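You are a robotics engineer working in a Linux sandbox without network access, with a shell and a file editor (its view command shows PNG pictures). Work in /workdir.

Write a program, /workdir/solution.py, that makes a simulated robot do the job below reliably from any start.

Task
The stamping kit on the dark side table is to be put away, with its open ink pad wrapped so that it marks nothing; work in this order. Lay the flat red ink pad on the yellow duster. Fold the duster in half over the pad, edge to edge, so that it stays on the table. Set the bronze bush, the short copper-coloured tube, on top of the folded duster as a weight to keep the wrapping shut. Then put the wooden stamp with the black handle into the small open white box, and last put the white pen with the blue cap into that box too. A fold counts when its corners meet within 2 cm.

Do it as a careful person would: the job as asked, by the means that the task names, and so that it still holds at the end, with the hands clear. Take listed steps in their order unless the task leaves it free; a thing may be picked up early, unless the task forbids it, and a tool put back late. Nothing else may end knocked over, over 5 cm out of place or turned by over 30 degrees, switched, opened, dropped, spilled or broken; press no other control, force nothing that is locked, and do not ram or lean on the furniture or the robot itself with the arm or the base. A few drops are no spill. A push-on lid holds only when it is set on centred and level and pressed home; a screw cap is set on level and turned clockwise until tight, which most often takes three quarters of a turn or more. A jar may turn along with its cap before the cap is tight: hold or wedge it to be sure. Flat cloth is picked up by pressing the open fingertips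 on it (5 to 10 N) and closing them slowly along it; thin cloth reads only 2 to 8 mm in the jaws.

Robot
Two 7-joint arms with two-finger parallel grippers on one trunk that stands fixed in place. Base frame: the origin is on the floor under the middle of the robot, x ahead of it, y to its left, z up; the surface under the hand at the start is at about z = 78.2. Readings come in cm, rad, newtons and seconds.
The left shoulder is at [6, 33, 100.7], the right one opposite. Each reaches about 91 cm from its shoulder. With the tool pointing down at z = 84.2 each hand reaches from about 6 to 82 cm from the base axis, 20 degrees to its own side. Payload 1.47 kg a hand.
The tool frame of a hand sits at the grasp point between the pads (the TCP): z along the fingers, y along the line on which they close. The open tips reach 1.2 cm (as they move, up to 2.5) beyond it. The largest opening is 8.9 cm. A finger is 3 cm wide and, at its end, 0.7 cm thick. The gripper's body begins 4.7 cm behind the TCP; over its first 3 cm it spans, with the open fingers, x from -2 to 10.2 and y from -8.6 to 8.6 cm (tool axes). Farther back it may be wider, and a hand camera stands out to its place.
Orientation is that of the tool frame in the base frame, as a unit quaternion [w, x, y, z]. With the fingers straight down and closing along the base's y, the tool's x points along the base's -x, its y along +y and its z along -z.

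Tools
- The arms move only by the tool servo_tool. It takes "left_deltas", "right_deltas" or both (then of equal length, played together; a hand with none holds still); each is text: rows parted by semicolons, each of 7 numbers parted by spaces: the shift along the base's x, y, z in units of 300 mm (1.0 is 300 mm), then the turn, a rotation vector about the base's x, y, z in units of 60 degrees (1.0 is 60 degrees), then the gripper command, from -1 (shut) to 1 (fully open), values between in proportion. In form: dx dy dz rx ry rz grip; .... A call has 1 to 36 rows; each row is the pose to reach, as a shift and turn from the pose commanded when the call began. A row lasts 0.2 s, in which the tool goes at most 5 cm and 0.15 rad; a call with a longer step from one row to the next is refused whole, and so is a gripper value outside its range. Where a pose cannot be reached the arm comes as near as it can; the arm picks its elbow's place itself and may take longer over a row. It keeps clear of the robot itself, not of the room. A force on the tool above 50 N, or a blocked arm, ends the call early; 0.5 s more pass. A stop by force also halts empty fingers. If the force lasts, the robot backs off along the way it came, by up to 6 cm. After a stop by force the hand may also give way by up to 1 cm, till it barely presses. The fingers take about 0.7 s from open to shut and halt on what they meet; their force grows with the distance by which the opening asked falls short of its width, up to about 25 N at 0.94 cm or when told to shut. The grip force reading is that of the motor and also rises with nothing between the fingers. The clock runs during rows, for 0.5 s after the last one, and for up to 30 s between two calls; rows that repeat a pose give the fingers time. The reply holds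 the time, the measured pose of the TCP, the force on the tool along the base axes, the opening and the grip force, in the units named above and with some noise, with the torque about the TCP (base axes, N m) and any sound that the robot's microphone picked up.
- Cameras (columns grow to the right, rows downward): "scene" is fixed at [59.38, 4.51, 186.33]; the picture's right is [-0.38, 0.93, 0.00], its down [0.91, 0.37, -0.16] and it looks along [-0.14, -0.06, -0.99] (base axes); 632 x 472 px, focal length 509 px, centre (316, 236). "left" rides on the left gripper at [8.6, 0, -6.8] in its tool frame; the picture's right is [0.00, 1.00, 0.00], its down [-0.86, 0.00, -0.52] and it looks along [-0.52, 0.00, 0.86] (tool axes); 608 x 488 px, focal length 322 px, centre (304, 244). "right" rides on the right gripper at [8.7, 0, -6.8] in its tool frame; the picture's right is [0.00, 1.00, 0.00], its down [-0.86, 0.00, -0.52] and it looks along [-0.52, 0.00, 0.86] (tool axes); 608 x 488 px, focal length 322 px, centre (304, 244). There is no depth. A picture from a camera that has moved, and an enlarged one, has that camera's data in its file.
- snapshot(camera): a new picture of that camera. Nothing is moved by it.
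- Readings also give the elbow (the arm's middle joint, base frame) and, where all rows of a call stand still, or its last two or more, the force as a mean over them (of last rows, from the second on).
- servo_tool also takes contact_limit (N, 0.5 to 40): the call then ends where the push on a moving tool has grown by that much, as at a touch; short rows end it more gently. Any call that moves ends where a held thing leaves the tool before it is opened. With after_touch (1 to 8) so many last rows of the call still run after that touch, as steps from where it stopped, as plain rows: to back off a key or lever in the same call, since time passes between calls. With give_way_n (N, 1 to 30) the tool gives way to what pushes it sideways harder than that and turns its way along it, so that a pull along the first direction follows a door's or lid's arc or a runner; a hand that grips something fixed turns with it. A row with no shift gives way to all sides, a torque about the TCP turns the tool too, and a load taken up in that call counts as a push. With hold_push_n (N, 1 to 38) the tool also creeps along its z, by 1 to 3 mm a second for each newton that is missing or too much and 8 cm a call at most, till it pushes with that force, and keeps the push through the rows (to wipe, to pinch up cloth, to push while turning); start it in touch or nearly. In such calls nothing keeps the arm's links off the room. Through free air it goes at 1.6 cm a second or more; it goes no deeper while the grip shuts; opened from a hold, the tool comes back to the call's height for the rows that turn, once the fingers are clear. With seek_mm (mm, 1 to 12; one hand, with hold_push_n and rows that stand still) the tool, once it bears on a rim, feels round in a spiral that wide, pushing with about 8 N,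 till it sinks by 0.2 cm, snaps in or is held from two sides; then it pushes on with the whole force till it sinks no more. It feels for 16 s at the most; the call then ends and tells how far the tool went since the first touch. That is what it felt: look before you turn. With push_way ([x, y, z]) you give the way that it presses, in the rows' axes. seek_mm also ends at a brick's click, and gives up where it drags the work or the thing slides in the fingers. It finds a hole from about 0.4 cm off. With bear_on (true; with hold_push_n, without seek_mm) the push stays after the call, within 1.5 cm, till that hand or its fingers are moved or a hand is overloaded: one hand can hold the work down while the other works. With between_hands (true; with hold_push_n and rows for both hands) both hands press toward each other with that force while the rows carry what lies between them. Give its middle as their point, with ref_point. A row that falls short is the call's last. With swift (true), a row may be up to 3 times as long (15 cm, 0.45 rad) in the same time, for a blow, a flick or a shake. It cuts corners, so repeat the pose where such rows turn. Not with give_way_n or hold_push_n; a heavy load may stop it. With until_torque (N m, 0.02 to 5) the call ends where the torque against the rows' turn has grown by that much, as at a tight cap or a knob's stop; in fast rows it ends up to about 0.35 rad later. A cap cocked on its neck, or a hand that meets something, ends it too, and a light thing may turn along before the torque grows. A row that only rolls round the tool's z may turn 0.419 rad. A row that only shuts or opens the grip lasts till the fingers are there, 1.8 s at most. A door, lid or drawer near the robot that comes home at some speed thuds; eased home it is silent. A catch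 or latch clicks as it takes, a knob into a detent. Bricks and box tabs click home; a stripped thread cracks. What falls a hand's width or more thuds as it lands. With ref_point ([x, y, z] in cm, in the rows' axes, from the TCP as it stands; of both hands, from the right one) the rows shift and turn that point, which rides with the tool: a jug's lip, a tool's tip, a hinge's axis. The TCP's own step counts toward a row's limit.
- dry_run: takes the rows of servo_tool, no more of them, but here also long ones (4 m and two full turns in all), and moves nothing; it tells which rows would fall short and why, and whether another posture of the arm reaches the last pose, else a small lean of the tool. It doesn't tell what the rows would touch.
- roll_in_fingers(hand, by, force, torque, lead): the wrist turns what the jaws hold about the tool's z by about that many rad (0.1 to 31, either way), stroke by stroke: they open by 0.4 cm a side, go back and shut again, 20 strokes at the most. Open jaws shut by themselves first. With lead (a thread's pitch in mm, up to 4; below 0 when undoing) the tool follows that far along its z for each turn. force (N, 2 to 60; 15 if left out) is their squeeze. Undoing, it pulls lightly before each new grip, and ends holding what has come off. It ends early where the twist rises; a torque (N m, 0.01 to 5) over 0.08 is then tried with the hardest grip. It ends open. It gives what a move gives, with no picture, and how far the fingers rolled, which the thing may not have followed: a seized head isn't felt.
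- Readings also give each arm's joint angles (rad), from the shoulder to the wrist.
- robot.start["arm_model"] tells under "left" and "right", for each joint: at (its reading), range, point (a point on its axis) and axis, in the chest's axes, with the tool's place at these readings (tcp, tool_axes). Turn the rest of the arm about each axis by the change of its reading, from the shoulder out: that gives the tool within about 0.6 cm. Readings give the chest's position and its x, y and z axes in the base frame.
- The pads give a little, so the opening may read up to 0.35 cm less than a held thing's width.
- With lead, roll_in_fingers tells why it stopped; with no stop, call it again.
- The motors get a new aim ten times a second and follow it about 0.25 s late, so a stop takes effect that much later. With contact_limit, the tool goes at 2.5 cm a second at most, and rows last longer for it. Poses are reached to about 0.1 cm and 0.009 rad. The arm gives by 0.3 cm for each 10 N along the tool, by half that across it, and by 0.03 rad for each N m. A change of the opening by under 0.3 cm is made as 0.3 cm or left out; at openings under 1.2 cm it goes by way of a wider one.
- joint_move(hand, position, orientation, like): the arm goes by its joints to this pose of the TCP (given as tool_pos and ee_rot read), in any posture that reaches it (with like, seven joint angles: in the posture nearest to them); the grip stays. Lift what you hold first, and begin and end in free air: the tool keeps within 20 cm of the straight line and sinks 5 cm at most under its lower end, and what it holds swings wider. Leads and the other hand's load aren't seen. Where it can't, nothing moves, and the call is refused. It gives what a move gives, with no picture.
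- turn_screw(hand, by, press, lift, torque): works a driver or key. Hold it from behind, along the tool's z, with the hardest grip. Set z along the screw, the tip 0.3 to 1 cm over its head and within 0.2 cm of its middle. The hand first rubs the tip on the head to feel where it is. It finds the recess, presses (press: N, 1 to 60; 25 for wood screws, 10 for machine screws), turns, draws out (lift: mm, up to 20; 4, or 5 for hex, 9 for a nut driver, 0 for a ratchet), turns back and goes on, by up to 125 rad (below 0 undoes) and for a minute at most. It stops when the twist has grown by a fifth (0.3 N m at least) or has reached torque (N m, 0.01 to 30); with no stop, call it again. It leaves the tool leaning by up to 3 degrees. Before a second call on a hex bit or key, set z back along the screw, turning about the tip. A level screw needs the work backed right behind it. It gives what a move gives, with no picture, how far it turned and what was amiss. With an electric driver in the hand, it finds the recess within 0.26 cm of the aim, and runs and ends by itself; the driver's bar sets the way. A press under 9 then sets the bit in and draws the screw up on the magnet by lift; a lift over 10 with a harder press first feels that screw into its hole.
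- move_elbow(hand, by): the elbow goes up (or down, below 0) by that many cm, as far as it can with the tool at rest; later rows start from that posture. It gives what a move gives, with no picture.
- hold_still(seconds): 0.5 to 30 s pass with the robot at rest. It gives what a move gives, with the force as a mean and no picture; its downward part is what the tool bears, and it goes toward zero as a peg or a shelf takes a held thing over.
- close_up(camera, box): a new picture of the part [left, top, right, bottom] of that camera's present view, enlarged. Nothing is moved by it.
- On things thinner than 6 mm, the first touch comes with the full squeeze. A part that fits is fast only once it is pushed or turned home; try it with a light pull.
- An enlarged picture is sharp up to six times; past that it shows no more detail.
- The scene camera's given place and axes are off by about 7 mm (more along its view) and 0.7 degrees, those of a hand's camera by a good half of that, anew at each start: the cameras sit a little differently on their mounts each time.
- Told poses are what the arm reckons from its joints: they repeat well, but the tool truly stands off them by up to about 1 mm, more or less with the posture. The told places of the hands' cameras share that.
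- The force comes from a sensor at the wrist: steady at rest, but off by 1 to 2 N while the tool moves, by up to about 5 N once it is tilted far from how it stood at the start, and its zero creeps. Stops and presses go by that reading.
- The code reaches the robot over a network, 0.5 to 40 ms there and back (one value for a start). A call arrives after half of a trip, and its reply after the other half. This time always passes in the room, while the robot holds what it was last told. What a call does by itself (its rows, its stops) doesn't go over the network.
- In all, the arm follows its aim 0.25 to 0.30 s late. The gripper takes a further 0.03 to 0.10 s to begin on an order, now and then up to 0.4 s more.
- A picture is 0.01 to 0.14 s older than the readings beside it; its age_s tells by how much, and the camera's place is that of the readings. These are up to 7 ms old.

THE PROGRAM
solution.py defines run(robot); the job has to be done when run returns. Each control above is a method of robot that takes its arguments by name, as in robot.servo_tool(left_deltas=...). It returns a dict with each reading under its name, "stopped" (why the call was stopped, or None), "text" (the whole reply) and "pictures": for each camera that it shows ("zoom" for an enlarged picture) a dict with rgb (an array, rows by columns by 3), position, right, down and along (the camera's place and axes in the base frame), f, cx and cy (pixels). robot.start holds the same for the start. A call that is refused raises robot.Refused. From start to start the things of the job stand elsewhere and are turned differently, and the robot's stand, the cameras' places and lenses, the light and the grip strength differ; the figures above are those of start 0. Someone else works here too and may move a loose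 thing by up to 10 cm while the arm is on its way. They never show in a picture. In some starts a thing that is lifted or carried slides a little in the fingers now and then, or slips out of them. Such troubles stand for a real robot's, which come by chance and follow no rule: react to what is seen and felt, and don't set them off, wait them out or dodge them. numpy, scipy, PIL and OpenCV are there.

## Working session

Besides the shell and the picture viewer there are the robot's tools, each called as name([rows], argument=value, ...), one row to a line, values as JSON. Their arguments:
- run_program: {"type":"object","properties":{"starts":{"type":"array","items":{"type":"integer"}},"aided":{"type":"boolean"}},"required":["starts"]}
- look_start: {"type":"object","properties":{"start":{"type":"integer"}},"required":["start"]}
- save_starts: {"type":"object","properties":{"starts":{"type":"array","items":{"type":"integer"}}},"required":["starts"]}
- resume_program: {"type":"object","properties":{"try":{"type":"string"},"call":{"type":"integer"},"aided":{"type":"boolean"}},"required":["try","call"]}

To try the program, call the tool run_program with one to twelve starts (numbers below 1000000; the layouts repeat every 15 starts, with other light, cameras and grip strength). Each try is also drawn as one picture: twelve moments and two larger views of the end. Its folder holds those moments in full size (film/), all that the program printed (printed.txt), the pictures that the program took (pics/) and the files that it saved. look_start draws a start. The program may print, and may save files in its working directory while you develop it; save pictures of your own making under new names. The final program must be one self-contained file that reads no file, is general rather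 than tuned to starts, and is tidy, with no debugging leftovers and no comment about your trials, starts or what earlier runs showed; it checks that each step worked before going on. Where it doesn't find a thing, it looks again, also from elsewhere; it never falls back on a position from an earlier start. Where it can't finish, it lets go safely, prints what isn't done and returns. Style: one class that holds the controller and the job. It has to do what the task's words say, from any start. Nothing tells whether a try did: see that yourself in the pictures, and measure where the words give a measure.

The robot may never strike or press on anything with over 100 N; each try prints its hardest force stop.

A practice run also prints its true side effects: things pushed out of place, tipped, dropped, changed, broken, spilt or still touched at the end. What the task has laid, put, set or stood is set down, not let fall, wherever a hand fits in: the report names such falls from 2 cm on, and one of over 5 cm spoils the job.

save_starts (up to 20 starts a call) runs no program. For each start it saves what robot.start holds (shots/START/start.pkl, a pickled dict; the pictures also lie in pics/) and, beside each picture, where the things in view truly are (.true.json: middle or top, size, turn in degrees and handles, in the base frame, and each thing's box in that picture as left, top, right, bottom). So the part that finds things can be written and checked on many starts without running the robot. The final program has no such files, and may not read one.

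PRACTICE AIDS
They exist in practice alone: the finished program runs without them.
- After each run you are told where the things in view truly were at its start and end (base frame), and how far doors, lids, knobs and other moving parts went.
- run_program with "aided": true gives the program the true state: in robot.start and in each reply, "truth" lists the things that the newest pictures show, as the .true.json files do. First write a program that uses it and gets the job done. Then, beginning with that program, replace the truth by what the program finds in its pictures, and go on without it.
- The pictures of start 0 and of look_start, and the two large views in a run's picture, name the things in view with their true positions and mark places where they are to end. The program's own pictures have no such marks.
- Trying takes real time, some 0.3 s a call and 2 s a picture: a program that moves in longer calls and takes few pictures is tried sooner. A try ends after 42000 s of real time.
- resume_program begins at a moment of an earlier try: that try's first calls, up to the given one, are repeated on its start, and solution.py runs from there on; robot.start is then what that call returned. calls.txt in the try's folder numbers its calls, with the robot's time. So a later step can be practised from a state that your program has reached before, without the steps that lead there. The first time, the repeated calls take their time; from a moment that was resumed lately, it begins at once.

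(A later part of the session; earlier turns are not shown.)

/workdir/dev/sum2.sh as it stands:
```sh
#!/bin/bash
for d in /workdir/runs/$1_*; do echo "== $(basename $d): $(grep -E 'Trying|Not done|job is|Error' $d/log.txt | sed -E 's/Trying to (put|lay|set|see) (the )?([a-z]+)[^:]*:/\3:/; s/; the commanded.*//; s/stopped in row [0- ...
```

```bash
cd /workdir && cat runs/038_start202/log.txt | head -100; cat runs/038_start202/printed.txt | head -40
```

```text
      . 1 2.6 l [35.94 16.95 22.  ] w 8.9 F [-0.2, 0.2, 0.2] el [-0.48, 38.71, 129.2] q7 -1.546 
      . 1 2.6 r [ 36.   -17.04  21.98] w 8.9 F [-0.2, 0.0, 0.0] el [0.59, -40.7, 129.0] q7 -1.477 
      . 4 5.9 l [42.01 15.06 13.97] w 8.9 F [-0.6, 0.4, 0.3] el [6.1, 32.7, 130.51] q7 -0.084 
      . 4 5.9 r [ 41.97 -14.93  14.  ] w 8.9 F [-0.4, -0.1, 0.2] el [6.59, -33.32, 130.48] q7 -0.072 
      . 7 10.7 l [29.01 51.03 27.88] w 8.9 F [0.0, -0.1, 0.0] el [-11.81, 41.81, 122.92] q7 -1.784 
      . 7 10.7 r [ 22.03 -21.03  30.84] w 8.9 F [-0.3, 0.2, -0.4] el [-2.1, -53.39, 120.8] q7 -1.969 
      . 9 16.1 l [26.98  0.92 12.98] w 1.95 F [-0.4, 0.1, 0.2] el [3.5, 32.58, 130.41] q7 -0.649 
      . 10 17.1 l [27.05  1.02 12.97] w 1.95 F [-0.2, 0.0, 0.0] el [3.29, 32.79, 130.3] q7 -0.663 
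      . 11 22.6 l [26.97  1.    3.69] w 1.95 F [-0.3, -0.2, 0.3] el [8.38, 29.01, 130.1] q7 -0.595 
      . 12 24.0 l [26.98  0.97  2.65] w 1.95 F [-0.4, 0.3, 0.9] el [9.1, 28.4, 129.91] q7 -0.579 row's line, as far along as the tool got
TOP err 0.18 [-30.23 -38.38] [23.78 39.78]
      . 13 28.8 l [29.02 51.06 27.62] w 1.95 F [-0.4, 0.0, 0.3] el [-11.81, 41.41, 123.1] q7 -1.796 
      . 14 29.7 l [29.04 51.04 27.59] w 1.95 F [-0.2, -0.2, 0.1] el [-11.81, 41.41, 123.1] q7 -1.796 
      . 16 35.0 r [47.87 -5.79 23.05] w 8.9 F [-0.3, 0.3, 0.3] el [6.3, -32.9, 130.5] q7 0.002 
      . 17 35.9 r [47.87 -5.79 22.93] w 8.9 F [-0.2, 0.3, 0.1] el [6.3, -32.9, 130.5] q7 0.0 
  duster [51.28 -3.5 ] depths [21.75 21.86] widths [22.1  21.98]
  CLOTH seen L [21.8  0.9  0. ] R [21.8  0.9  0.1] gap 21.82 21.82 top 0.1
    search 18 scene box 0.59 err [-0.09  0.07  0.18] 1 tilt 0
    search 18 scene bush 0.12 err [-1.79 34.91  0.18] 0 tilt 0
    search 18 scene bush 0.12 err [-1.79 34.91  0.18] 0 tilt 0
      . 19 44.0 r [ 21.92 -21.01  30.67] w 8.9 F [-0.4, 0.3, 0.1] el [-2.6, -52.99, 120.9] q7 -1.981 
      . 21 45.9 r [ 21.94 -21.    30.64] w 8.9 F [-0.4, 0.1, 0.1] el [-4.71, -51.5, 121.41] q7 -2.061 
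      . 22 49.6 l [28.7  13.37 22.99] w 8.83 F [-1.3, -1.0, 0.0] el [-15.41, 37.49, 120.8] q7 -0.333 
      . 23 50.5 l [28.74 13.43 22.95] w 8.83 F [-0.9, -0.7, 0.1] el [-15.72, 37.59, 120.61] q7 -0.335 
    refine 24 left bush 0.09 err [-1.15 35.67  0.18] 0 tilt 0
      . 25 53.7 l [28.99 50.96 27.71] w 8.83 F [-0.1, 0.1, 0.4] el [-11.8, 41.8, 122.79] q7 -1.785 
      . 26 54.6 l [28.98 50.99 27.58] w 8.83 F [-0.3, 0.6, 0.1] el [-11.79, 41.72, 122.9] q7 -1.782 
      . 27 60.7 r [ 58.3  -27.5   22.99] w 8.9 F [-0.5, 0.3, 0.6] el [8.89, -33.1, 130.29] q7 0.047 
      . 28 61.7 r [ 58.24 -27.44  22.98] w 8.9 F [-0.6, 0.3, 0.1] el [8.82, -33.1, 130.3] q7 0.049 
    search 29 right bush 0.15 err [37.27 -2.05  0.18] 0 tilt 0
      . 30 64.7 r [30.39 -6.96 22.98] w 8.9 F [-0.2, 0.3, -0.3] el [-5.8, -41.9, 126.51] q7 -0.082 
      . 31 65.6 r [30.42 -6.97 22.98] w 8.9 F [-0.3, 0.2, -0.2] el [-5.8, -41.9, 126.51] q7 -0.082 
    search 32 right bush 0.13 err [-8.62  9.39  0.18] 0 tilt 0
Trying to see what is to be done: the bush is nowhere to be seen
      . 33 70.5 r [ 22.03 -20.99  30.71] w 8.9 F [-0.2, -0.2, 0.2] el [0.42, -54.7, 120.3] q7 -1.899 
      . 35 72.6 r [ 21.98 -21.06  30.57] w 8.9 F [-0.2, 0.3, -0.1] el [-7.01, -49.51, 121.79] q7 -2.147 
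      . 37 77.8 r [47.86 -5.76 22.99] w 8.9 F [-0.6, 0.0, -0.1] el [5.5, -31.81, 130.41] q7 -0.051 
      . 38 78.7 r [47.82 -5.81 23.02] w 8.9 F [-0.4, 0.4, -0.1] el [5.4, -31.8, 130.4] q7 -0.051 
  duster [51.31 -3.53] depths [21.86 21.86] widths [21.98 21.98]
  CLOTH seen L [21.8  0.9  0. ] R [21.8  0.9  0.1] gap 21.82 21.82 top 0.1
    refine 39 scene box 0.59 err [-0.09  0.07  0.18] 1 tilt 0
    search 39 scene bush 0.21 err [  7.73 -14.87   0.18] 0 tilt 0
    search 39 scene bush 0.21 err [  7.73 -14.87   0.18] 0 tilt 0
      . 40 81.9 r [ 35.79 -29.    22.97] w 8.9 F [-0.7, 0.2, 0.2] el [-14.51, -33.09, 122.31] q7 0.279 
      . 41 82.8 r [ 35.77 -29.01  23.08] w 8.9 F [-0.5, 0.0, 0.0] el [-14.5, -33.0, 122.31] q7 0.283 
    refine 42 right bush 0.20 err [  6.73 -15.07   0.18] 0 tilt 0
      . 43 85.2 r [ 58.31 -27.47  22.92] w 8.9 F [-0.7, -0.2, -0.2] el [8.9, -32.5, 130.29] q7 0.024 
      . 44 86.1 r [ 58.13 -27.48  23.01] w 8.9 F [-0.5, 0.4, 0.0] el [8.71, -32.48, 130.31] q7 0.038 
    search 45 right bush 0.14 err [37.27 -2.05  0.18] 0 tilt 0
      . 46 89.2 r [30.42 -6.99 23.  ] w 8.9 F [-0.3, 0.5, 0.2] el [-8.5, -39.11, 126.0] q7 -0.223 
      . 47 90.1 r [30.44 -6.99 23.03] w 8.9 F [-0.7, 0.2, 0.3] el [-8.41, -39.09, 126.02] q7 -0.218 
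    search 48 right bush 0.12 err [-8.72  9.37  0.18] 0 tilt 0
Trying to see what is to be done: the bush is nowhere to be seen
      . 49 95.0 r [ 22.   -20.98  30.61] w 8.9 F [-0.2, 0.3, -0.2] el [-3.68, -52.3, 121.22] q7 -2.026 
      . 51 96.9 r [ 22.04 -20.97  30.69] w 8.9 F [-0.5, 0.2, -0.4] el [-7.21, -49.3, 121.79] q7 -2.152 
      . 53 102.1 r [47.78 -5.78 22.98] w 8.9 F [-0.5, 0.0, 0.0] el [5.31, -31.8, 130.4] q7 -0.063 
      . 54 103.0 r [47.85 -5.85 23.  ] w 8.9 F [-0.7, 0.1, -0.4] el [5.49, -31.72, 130.39] q7 -0.049 
  duster [51.31 -3.5 ] depths [21.86 21.87] widths [21.86 21.98]
  CLOTH seen L [21.8  0.9  0. ] R [21.8  0.9  0.1] gap 21.82 21.82 top 0.1
    refine 55 scene box 0.59 err [-0.09  0.07  0.18] 1 tilt 0
    search 55 scene bush 0.21 err [  7.73 -14.87   0.18] 0 tilt 0
    search 55 scene bush 0.21 err [  7.73 -14.87   0.18] 0 tilt 0
      . 56 106.2 r [ 35.73 -29.06  22.95] w 8.9 F [-0.6, 0.3, 0.3] el [-14.59, -33.3, 122.2] q7 0.286 
      . 57 107.2 r [ 35.75 -28.97  23.04] w 8.9 F [-0.4, 0.0, -0.3] el [-14.52, -33.19, 122.19] q7 0.297 
    refine 58 right bush 0.20 err [  6.65 -15.07   0.18] 0 tilt 0
      . 59 109.5 r [ 58.37 -27.47  22.96] w 8.9 F [-0.7, -0.1, -0.1] el [8.91, -32.53, 130.3] q7 0.03 
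      . 60 110.4 r [ 58.22 -27.48  23.08] w 8.9 F [-0.7, 0.2, 0.0] el [8.79, -32.61, 130.31] q7 0.023 
    search 61 right bush 0.10 err [33.51  3.39  0.18] 0 tilt 0
      . 62 113.5 r [30.36 -6.96 22.99] w 8.9 F [-0.6, 0.2, -0.1] el [-8.39, -39.2, 126.0] q7 -0.213 
      . 63 114.4 r [30.42 -7.01 22.97] w 8.9 F [-0.5, 0.4, -0.2] el [-8.39, -39.2, 126.0] q7 -0.215 
    search 64 right bush 0.11 err [-8.68  9.39  0.18] 0 tilt 0
Trying to see what is to be done: the bush is nowhere to be seen
      . 65 119.3 r [ 21.98 -20.93  30.65] w 8.9 F [-0.4, 0.4, 0.2] el [-3.91, -52.09, 121.19] q7 -2.026 
      . 67 121.2 r [ 22.02 -21.05  30.6 ] w 8.9 F [-0.1, 0.1, -0.1] el [-7.19, -49.18, 121.91] q7 -2.159 
      . 69 126.4 r [47.9  -5.78 23.01] w 8.9 F [-0.8, 0.2, -0.2] el [5.39, -31.71, 130.4] q7 -0.04 
      . 70 127.3 r [47.8  -5.78 23.01] w 8.9 F [-0.5, 0.4, -0.1] el [5.49, -31.71, 130.42] q7 -0.058 
  duster [51.28 -3.47] depths [21.75 21.86] widths [22.22 21.98]
  CLOTH seen L [21.8  0.9  0. ] R [21.8  0.9  0.1] gap 21.82 21.82 top 0.1
    refine 71 scene box 0.59 err [-0.09  0.07  0.18] 1 tilt 0
    search 71 scene bush 0.21 err [  7.73 -14.87   0.18] 0 tilt 0
    search 71 scene bush 0.21 err [  7.73 -14.87   0.18] 0 tilt 0
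      . 72 130.5 r [ 35.75 -29.05  23.  ] w 8.9 F [-0.5, 0.2, 0.0] el [-14.7, -32.7, 122.12] q7 0.269 
      . 73 131.5 r [ 35.79 -29.01  23.02] w 8.9 F [-0.5, -0.1, 0.3] el [-14.6, -32.7, 122.2] q7 0.269 
    refine 74 right bush 0.20 err [  6.73 -15.11   0.18] 0 tilt 0
      . 75 133.8 r [ 58.29 -27.44  22.96] w 8.9 F [-1.3, -0.3, -0.3] el [8.89, -32.52, 130.3] q7 0.031 
      . 76 134.8 r [ 58.25 -27.43  22.99] w 8.9 F [-0.6, 0.4, 0.1] el [8.8, -32.49, 130.29] q7 0.033 
    search 77 right bush 0.15 err [37.27 -2.05  0.18] 0 tilt 0
      . 78 137.8 r [30.36 -6.98 23.08] w 8.9 F [-1.0, 0.0, 0.1] el [-8.68, -38.87, 125.91] q7 -0.229 
      . 79 138.8 r [30.45 -6.94 22.95] w 8.9 F [-0.3, 0.4, -0.3] el [-8.59, -38.9, 126.02] q7 -0.229 
    search 80 right bush 0.11 err [-8.36  9.55  0.18] 0 tilt 0
Trying to see what is to be done: the bush is nowhere to be seen
      . 81 143.6 r [ 22.01 -21.11  30.67] w 8.9 F [-0.1, 0.4, 0.0] el [-4.0, -52.18, 121.19] q7 -2.032 
      . 83 145.5 r [ 21.96 -21.    30.63] w 8.9 F [-0.1, 0.1, -0.1] el [-7.68, -48.99, 121.79] q7 -2.169 
      . 85 150.8 r [47.82 -5.79 22.94] w 8.9 F [-0.9, 0.1, -0.2] el [5.28, -31.6, 130.4] q7 -0.058 
      . 86 151.7 r [47.8  -5.8  22.95] w 8.9 F [-1.0, 0.1, 0.1] el [5.28, -31.6, 130.4] q7 -0.059 
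  duster [51.25 -3.47] depths [21.87 21.86] widths [22.09 21.85]
  CLOTH seen L [21.8  0.9  0. ] R [21.8  0.9  0.1] gap 21.82 21.82 top 0.1
    refine 87 scene box 0.59 err [-0.09  0.07  0.18] 1 tilt 0
    search 87 scene bush 0.16 err [  7.73 -14.87   0.18] 0 tilt 0
    search 87 scene bush 0.16 err [  7.73 -14.87   0.18] 0 tilt 0
```

```bash
cd /workdir && dev/sum2.sh 038; wc -l src/*.py
```

```text
== 038_start190:  pad: pad is no longer where it was| stamp: DROP any| stamp: DROP any end| Trying to stand stamp up: stamp met something on its way down| The job is done.
== 038_start191:  Trying to move pen aside: held thing left tool| 2 stamp: DROP any end| 2 stamp: stamp is no longer where it was| stamp: stamp met something on its way down| pen: held thing left tool| The job is done.
== 038_start193:  pad: pad is no longer where it was| 2 stamp: DROP any end| The job is done.
== 038_start195:  pad: pad is no longer where it was| stamp: DROP duster| stamp: DROP any| The job is done.
== 038_start196:  pad: held thing left tool| pad: pad is no longer where it was| pad: held thing left tool| 2 stamp: DROP any| The job is done.
== 038_start197:  stamp: DROP duster| stamp: DROP any| The job is done.
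== 038_start199:  stamp: DROP duster end| stamp: DROP any| The job is done.
== 038_start202:  11 what: bush is nowhere to be seen| Not done: lay pad on duster; fold duster over pad; set bush on duster; put stamp into box; put pen into box
  194 src/a_head.py
  140 src/b_move.py
  325 src/c_see.py
  133 src/d_find.py
  324 src/e_plan.py
  283 src/f_job.py
 1399 total
```

```bash
cd /workdir && ls runs/038_start202 runs/038_start202/pics | head -40; cat src/a_head.py src/b_move.py
```

```text
runs/038_start202:
calls.txt
data.pkl
film
film.png
log.txt
pics
printed.txt
solution.py

runs/038_start202/pics:
000_left.json
000_left.png
000_right.json
000_right.png
000_scene.json
000_scene.png
002_left.json
002_left.png
003_right.json
003_right.png
006_left.json
006_left.png
007_right.json
007_right.png
009_scene.json
009_scene.png
019_zoom.json
019_zoom.png
023_right.json
023_right.png
031_left.json
031_left.png
038_right.json
038_right.png
041_right.json
041_right.png
046_zoom.json
046_zoom.png
050_right.json
"""Puts the stamping kit away: wraps the ink pad in the duster, weights the wrapping with the
bush, then puts the stamp and the pen into the box.

Lengths are in cm and angles in rad. A *frame* is a 4 x 4 matrix, in base axes unless it says
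otherwise. A *pose* of a hand is [x, y, z, yaw, lean x, lean y]: its yaw counts whole turns of
the wrist, and its lean is the way in which the fingers point off straight down.
"""
from collections import Counter, namedtuple
from contextlib import suppress
from copy import copy
from functools import partial
from itertools import combinations, product
from types import SimpleNamespace

import cv2
import numpy as np
from scipy.ndimage import maximum_filter1d
from scipy.optimize import least_squares
from scipy.spatial import cKDTree
from scipy.spatial.transform import Rotation


# ------------------------------------------------------------------------------------ geometry

def shift(x=0.0, y=0.0, z=0.0):
    frame = np.eye(4)
    frame[:3, 3] = x, y, z
    return frame


def turn(x=0.0, y=0.0, z=0.0):
    frame = np.eye(4)
    frame[:3, :3] = cv2.Rodrigues(np.array([x, y, z], float))[0]
    return frame


def out_of(frame, points):
    """Points given in a frame, in the axes that the frame is given in."""
    return np.asarray(points, float) @ frame[:3, :3].T + frame[:3, 3]


def into(frame, points):
    return (np.asarray(points, float) - frame[:3, 3]) @ frame[:3, :3]


def unit(vector):
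    return vector / np.linalg.norm(vector)


def heading(vector):
    return np.arctan2(vector[1], vector[0])


def upright(frame):
    return frame[2, 2] > 0.7


def raised(pose, by):
    return pose + [0, 0, by, 0, 0, 0]


def prism(outline, low, high):
    heights = np.linspace(low, high, int(np.ceil((high - low) / 0.8)) + 1)
    return np.array([(x, y, z) for z in heights for x, y in outline])


def block(length, width, low, high):
    """Points on the sides of an upright block."""
    xs, ys = (np.linspace(-side / 2, side / 2, int(1.5 * side) + 2) for side in (length, width))
    return prism([*product(xs, ys[[0, -1]]), *product(xs[[0, -1]], ys[1:-1])], low, high)


def drum(radius, low, high):
    """Points on the side of an upright cylinder."""
    angles = np.linspace(0, 2 * np.pi, 20, endpoint=False)
    return prism(radius * np.c_[np.cos(angles), np.sin(angles)], low, high)


def rod(radius, start, end, height):
    """Points on the side of a cylinder that lies along x."""
    return drum(radius, start, end)[:, ::-1] + [0, 0, height]


# ----------------------------------------------------------------------------------- the robot

HANDS = ("left", "right")
CAMERAS = ("scene",) + HANDS
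SIDE = {"left": 1, "right": -1}
OTHER = {"left": "right", "right": "left"}
SHOULDER = {hand: np.array([6.0, 33.0 * SIDE[hand], 100.7]) for hand in HANDS}
PARKED = {"left": np.array([29.0, 51.0, 106.0, 1.5, 0, 0]),
          "right": np.array([22.0, -21.0, 109.0, -0.2, 0, 0])}
FINGERS_DOWN = np.diag([-1.0, 1.0, -1.0, 1.0])
WIDE_OPEN = 8.9
JAW_DEPTH = 5.0                            # how far a thing may stand up above where it is held
WRIST_BEHIND, WRIST_ASIDE = 24.7, 7.6      # the wrist's centre, from the TCP
WRIST_RANGE = 14.5, 63.4                   # its distance from the shoulder
ROLL_MARGIN = 0.15                         # kept from the ends of the last joint
TIPPING_LEAN, MOST_LEAN = 0.8, 0.95        # of a hand that stands a fallen thing up
ARMS_APART = 18.0                          # the least distance from a hand to the parked one
SWING = 14.0                               # the room that a hand needs to turn round
FOREARM_ROOM = 11.0                        # and that the forearm likes beside the wrist
# A finger's half width and thickness, from a distance behind its tip on.
FINGER_SHAPE = ((1.5, 0.7, 0.0), (1.5, 1.3, 2.2), (1.8, 2.4, 4.6), (1.8, 3.4, 5.4),
                (1.8, 4.1, 6.0), (1.8, 5.1, 6.45))

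MOST_ROWS = 36
BRISK, CAREFUL, GENTLE = 4.0, 2.5, 0.4     # the longest shift in a row
TURN_STEP = 0.12                           # the longest turn in a row
TOUCH = 2.5                                # the rise in force, in N, that counts as a touch
HOVER = 13.0                               # the TCP's height at which a hand passes over all things
LOOKOUT = 23.0                             # and at which it looks for a thing
CARRY_GAP = 1.8                            # the height at which a load passes over what is below
TAKE_HOLD, LET_GO = 1.6, 1.2               # how much wider than a thing the jaws open for that
FIRM_GRIP = 1.5                            # the greatest penalty of a grip for a long way


def tip_length(opening):
    """How far the fingertips reach beyond the TCP."""
    return np.interp(opening, [0, 3, 5, 7, WIDE_OPEN], [2.45, 2.45, 2.23, 1.83, 1.2])


# ---------------------------------------------------------------------------------- the things

# How a part stands out from what is round it: weights of log red, green and blue, and by how
# much at least.
LIGHT, WHITE, DARK = ((1, 0, 0), 0.1), ((0, 0, 1), 0.1), ((0, -1, 0), 0.2)
GREY, BLUE, RED, BRONZE = ((-1, 0, 1), 0), ((-1, 0, 1), 0.3), ((1, -1, 0), 0.3), ((1, 0, -1), 0.1)
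WOOD, BLACK = ((1, -0.5, 0.5), 0.1), ((-2, 1, 1), 0)

# A place to grip: its middle, its width, how far the fingertips go past it, and the axis along
# which the jaws close, or None where the thing is round.
Hold = namedtuple("Hold", "point width depth axis", defaults=[None])

# A thing's frame lies under its middle, with x along its length. Its parts are convex, listed
# from the bottom up, each with its contrast or None. It looks the same after a turn by `period`,
# shows best at the height `level`, and may come to rest turned by one of its `falls`.
Thing = namedtuple("Thing", "parts period level holds falls", defaults=[(), ()])

PEN_HALF = 7.1
KNOB = np.vstack([drum(0.75, 4.4, 4.4), drum(1.45, 5.9, 6.4), drum(1.0, 7.7, 7.7)])
THINGS = {
    "pad": Thing(
        parts=[(block(10, 7, 0, 1.2), GREY), (block(8.8, 5.8, 1.3, 1.3), RED)],
        period=np.pi, level=1.3, holds=[Hold((0, 0, 0.7), 7.0, 0.6, axis=1)]),
    "bush": Thing(
        parts=[(drum(2.2, 0, 3), BRONZE), (drum(2.2, 3, 3), LIGHT), (drum(1.6, 3, 3), DARK)],
        period=0.0, level=3.0, holds=[Hold((0, 0, 1.5), 4.4, 1.0)]),
    "stamp": Thing(
        parts=[(block(5.6, 2.7, 0, 0.4), None), (block(6, 3, 0.4, 2.2), WOOD),
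               (drum(0.7, 2.2, 4.4), None), (KNOB, BLACK)],
        period=np.pi, level=2.2, falls=[turn(x=np.pi / 2), turn(y=1.9)],
        holds=[Hold((0, 0, 5.9), 2.9, 2.2), Hold((0, 0, 1.3), 6.0, 0.5, axis=0),
               *(Hold((x, 0, 1.3), 3.0, 1.0, axis=1) for x in (-1.5, 1.5)),
               *(Hold((x, 0, 1.1), 2.2, 0.5, axis=2) for x in (-2.6, 2.6))]),
    "pen": Thing(
        parts=[(rod(0.42, -PEN_HALF, 2, 0.45), WHITE), (rod(0.48, 2, PEN_HALF, 0.48), BLUE)],
        period=2 * np.pi, level=0.45,
        holds=[Hold((x, 0, 0.45), 1.0, 0.5) for x in (-1.5, 1.5, -3, 3, -4.5, 4.5, -6, 6)]),
    "box": Thing(
        parts=[(block(15.2, 11.2, 0, 7), None), (block(16, 12, 0, 7), None),
               (block(16, 12, 7, 7), LIGHT), (block(15.2, 11.2, 7, 7), None)],
        period=np.pi, level=7.0),
}
BOX_INSIDE = np.array([7.6, 5.6])          # half its length and width
BOX_FLOOR, BOX_HEIGHT = 0.4, 7.0
FOR_THE_BOX = ("stamp", "pen")
CLOTH = 0.15                               # the duster's thickness
TABLE_ROUGHLY = 78.2                       # where the cameras begin to look for the table top
WALL_FITTINGS = 3.0                        # how far things stand out from the wall behind it
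GOOD_MATCH = 0.4                           # the score that confirms a thing at its last place
NEW_MATCH = 0.48                           # the score that finds it at a new one
SURE_MATCH = 0.55                          # the score above which no other place is tried
MOST_TRIES = 10                            # at any one step
GOALS = ("lay the pad on the duster", "fold the duster over the pad",
         "set the bush on the duster", "put the stamp into the box", "put the pen into the box")

# ------------------------------------------------------------------------------------ the fold

FAR, NEAR = 1, -1
PAD_FROM_MIDDLE = 5.2
WRAPPED_HEIGHT = 1.6
BITE = 2.3                                 # how far from the far edge the inner finger presses
PINCH_INSET = 1.1                          # and how far from the side edge
PINCH_OPENING = BITE + 0.8
PINCH_LEAN = 0.015                         # keeps the outer finger down on the table
ARC = 0.42                                 # the height of the corners' way, to its length
HEM = 1.1                                  # how much of that stays turned up
LANDING_HEIGHT = 0.8                       # the fingertips' height when they let go
RELEASE_OPENING = 2.0


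class StampKitJob:
    """Sees, plans and moves. A step that goes wrong raises RuntimeError and is tried again."""

    def __init__(self, robot):
        self.robot = robot
        self.state = dict(robot.start)
        self.asked_opening = dict.fromkeys(HANDS, WIDE_OPEN)
        self.mounts = {camera: np.zeros(6) for camera in CAMERAS}
        self.top = TABLE_ROUGHLY
        self.table = self.table_half = self.paper = self.duster = None
        self.places = {}            # each thing's frame, as last seen
        self.doubted = {}           # and the one at which a hand last failed to see it
        self.load = None            # what a hand carries
        self.ink_shows = True
        self.bite = BITE
        self.undone = list(GOALS)
        self.shunned = []           # poses at which a move has failed

    # -------------------------------------------------------------------------------- moving

    def opening(self, hand):
        return self.state[hand + "_grip_width"]

    def tool(self, hand):
        rotation = Rotation.from_quat(np.roll(self.state[hand + "_ee_rot"], -1))
        return shift(*self.state[hand + "_tool_pos"]) @ turn(*rotation.as_rotvec())

    def pose(self, hand):
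        return self.pose_of(hand, self.tool(hand), self.state[hand + "_joint angles"][6])

    @staticmethod
    def frame_of(pose):
        return shift(*pose[:3]) @ turn(pose[5], -pose[4]) @ turn(z=pose[3]) @ FINGERS_DOWN

    @staticmethod
    def pose_of(hand, frame, last_joint=0.0):
        """A tool frame's pose, with the yaw that has the last joint nearest to this angle."""
        along = frame[:3, 2]
        aside = max(np.linalg.norm(along[:2]), 1e-9)
        lean = along[:2] / aside * np.arctan2(aside, -along[2])
        yaw = heading(-(turn(-lean[1], lean[0]) @ frame)[:3, 0])
        near = heading(frame[:3, 3] - SHOULDER[hand]) + SIDE[hand] * (np.pi + last_joint)
        return np.r_[frame[:3, 3], near + (yaw - near + np.pi) % (2 * np.pi) - np.pi, lean]

    def play(self, ways, openings=None, **options):
        """Sends each hand through its poses, a row each; tells whether a touch ended that."""
        count = len(next(iter(ways.values())))
        for first in range(0, count, MOST_ROWS):
            deltas = {}
            for hand, way in ways.items():
                now, rows = self.tool(hand), []
                for row in range(first, min(first + MOST_ROWS, count)):
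                    if openings is not None:
                        self.asked_opening[hand] = np.broadcast_to(openings, count)[row]
                    frame = self.frame_of(way[row])
                    rotation = Rotation.from_matrix(frame[:3, :3] @ now[:3, :3].T).as_rotvec()
                    values = [*(frame - now)[:3, 3] / 30, *rotation / np.radians(60),
                              2 * self.asked_opening[hand] / WIDE_OPEN - 1]
                    rows.append(" ".join(f"{value:.5f}" for value in values))
                deltas[hand + "_deltas"] = "; ".join(rows)
            self.state.update(self.robot.servo_tool(**deltas, **options))
            stop = self.state["stopped"]
            if stop and "as much as was asked" in stop:
                return True
            if stop:
                raise RuntimeError(stop)
        return False

    @staticmethod
    def in_steps(stations, step):
        """Fills in the rows between stations, each of which has one pose for each hand."""
        rows = []
        for start, end in zip(stations, stations[1:]):
            count = max(np.linalg.norm((end - start)[..., :3], axis=-1).max() / step,
                        np.linalg.norm((end - start)[..., 3:], axis=-1).max() / TURN_STEP)
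            rows += list(np.linspace(start, end, int(count) + 2)[1:])
        return np.array(rows + rows[-1:])

    def move(self, ways, step=BRISK, opening=None, **options):
        """Moves hands together, in straight lines, through their poses."""
        stations = np.stack([[self.pose(hand), *way] for hand, way in ways.items()], axis=1)
        rows = self.in_steps(stations, step).swapaxes(0, 1)
        return self.play(dict(zip(ways, rows)), opening, **options)

    def feel(self, hand, pose):
        """Moves slowly to a pose, or till the hand touches something; tells whether it did."""
        return self.move({hand: [pose]}, GENTLE, contact_limit=TOUCH)

    def descend(self, ways):
        """Lowers hands through what should be free air."""
        if self.move(ways, CAREFUL, contact_limit=2 * TOUCH):
            raise RuntimeError("a hand met something on its way down")

    def set_jaws(self, hand, opening):
        self.play({hand: [self.pose(hand)] * 2}, opening)

    def hover(self, pose, height=HOVER):
        return raised(pose, max(0.0, self.top + height - pose[2]))

    def off_the_walls(self, pose):
        """The nearest pose at which the hand and the arm have room to turn."""
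        spot = into(self.table, pose[:3])
        spot[0] = min(spot[0], self.table_half[0] - SWING)
        spot[1] = max(spot[1], SWING - self.table_half[1])
        return np.r_[out_of(self.table, spot), pose[3:]]

    def route(self, start, end):
        """A way between two poses on which the wrist turns only well away from the walls."""
        if np.linalg.norm((end - start)[3:]) < 0.15:
            return [start, start, end, end]
        return [start, self.off_the_walls(start), self.off_the_walls(end), end]

    def tuck_elbow(self):
        """Lifts the right elbow back over its arm if it has swung out toward the counter."""
        out = heading(self.pose("right")[:3] - SHOULDER["right"])
        if into(shift(*SHOULDER["right"]) @ turn(z=out), self.state["right_elbow"])[1] < -3:
            self.state.update(self.robot.move_elbow(hand="right", by=10))

    def follow(self, ways, last_leg, step, opening=None):
        """Moves hands along their ways, minding the elbow before so many last poses."""
        self.move({hand: way[:-last_leg] for hand, way in ways.items()}, step, opening)
        if "right" in ways:
            self.tuck_elbow()
        self.move({hand: way[-last_leg:] for hand, way in ways.items()}, step)

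    def travel(self, goals, opening=None):
        """Takes empty hands to their poses, above all things; the other hand is parked first."""
        idle = {hand: PARKED[hand] for hand in HANDS if hand not in goals
                and np.linalg.norm(self.pose(hand) - PARKED[hand]) > 2}
        for poses, width in ((idle, None), (goals, opening)):
            if poses:
                self.follow({hand: self.route(self.hover(self.pose(hand)), pose)
                             for hand, pose in poses.items()}, 1, BRISK, width)
        for hand, pose in goals.items():
            self.confirm_pose(hand, pose)

    def confirm_pose(self, hand, pose):
        error = self.pose(hand) - pose
        if np.linalg.norm(error[:3]) > 0.8 or np.linalg.norm(error[3:]) > 0.08:
            self.shunned.append(pose)
            raise RuntimeError(f"the {hand} hand did not get where it was sent")
```

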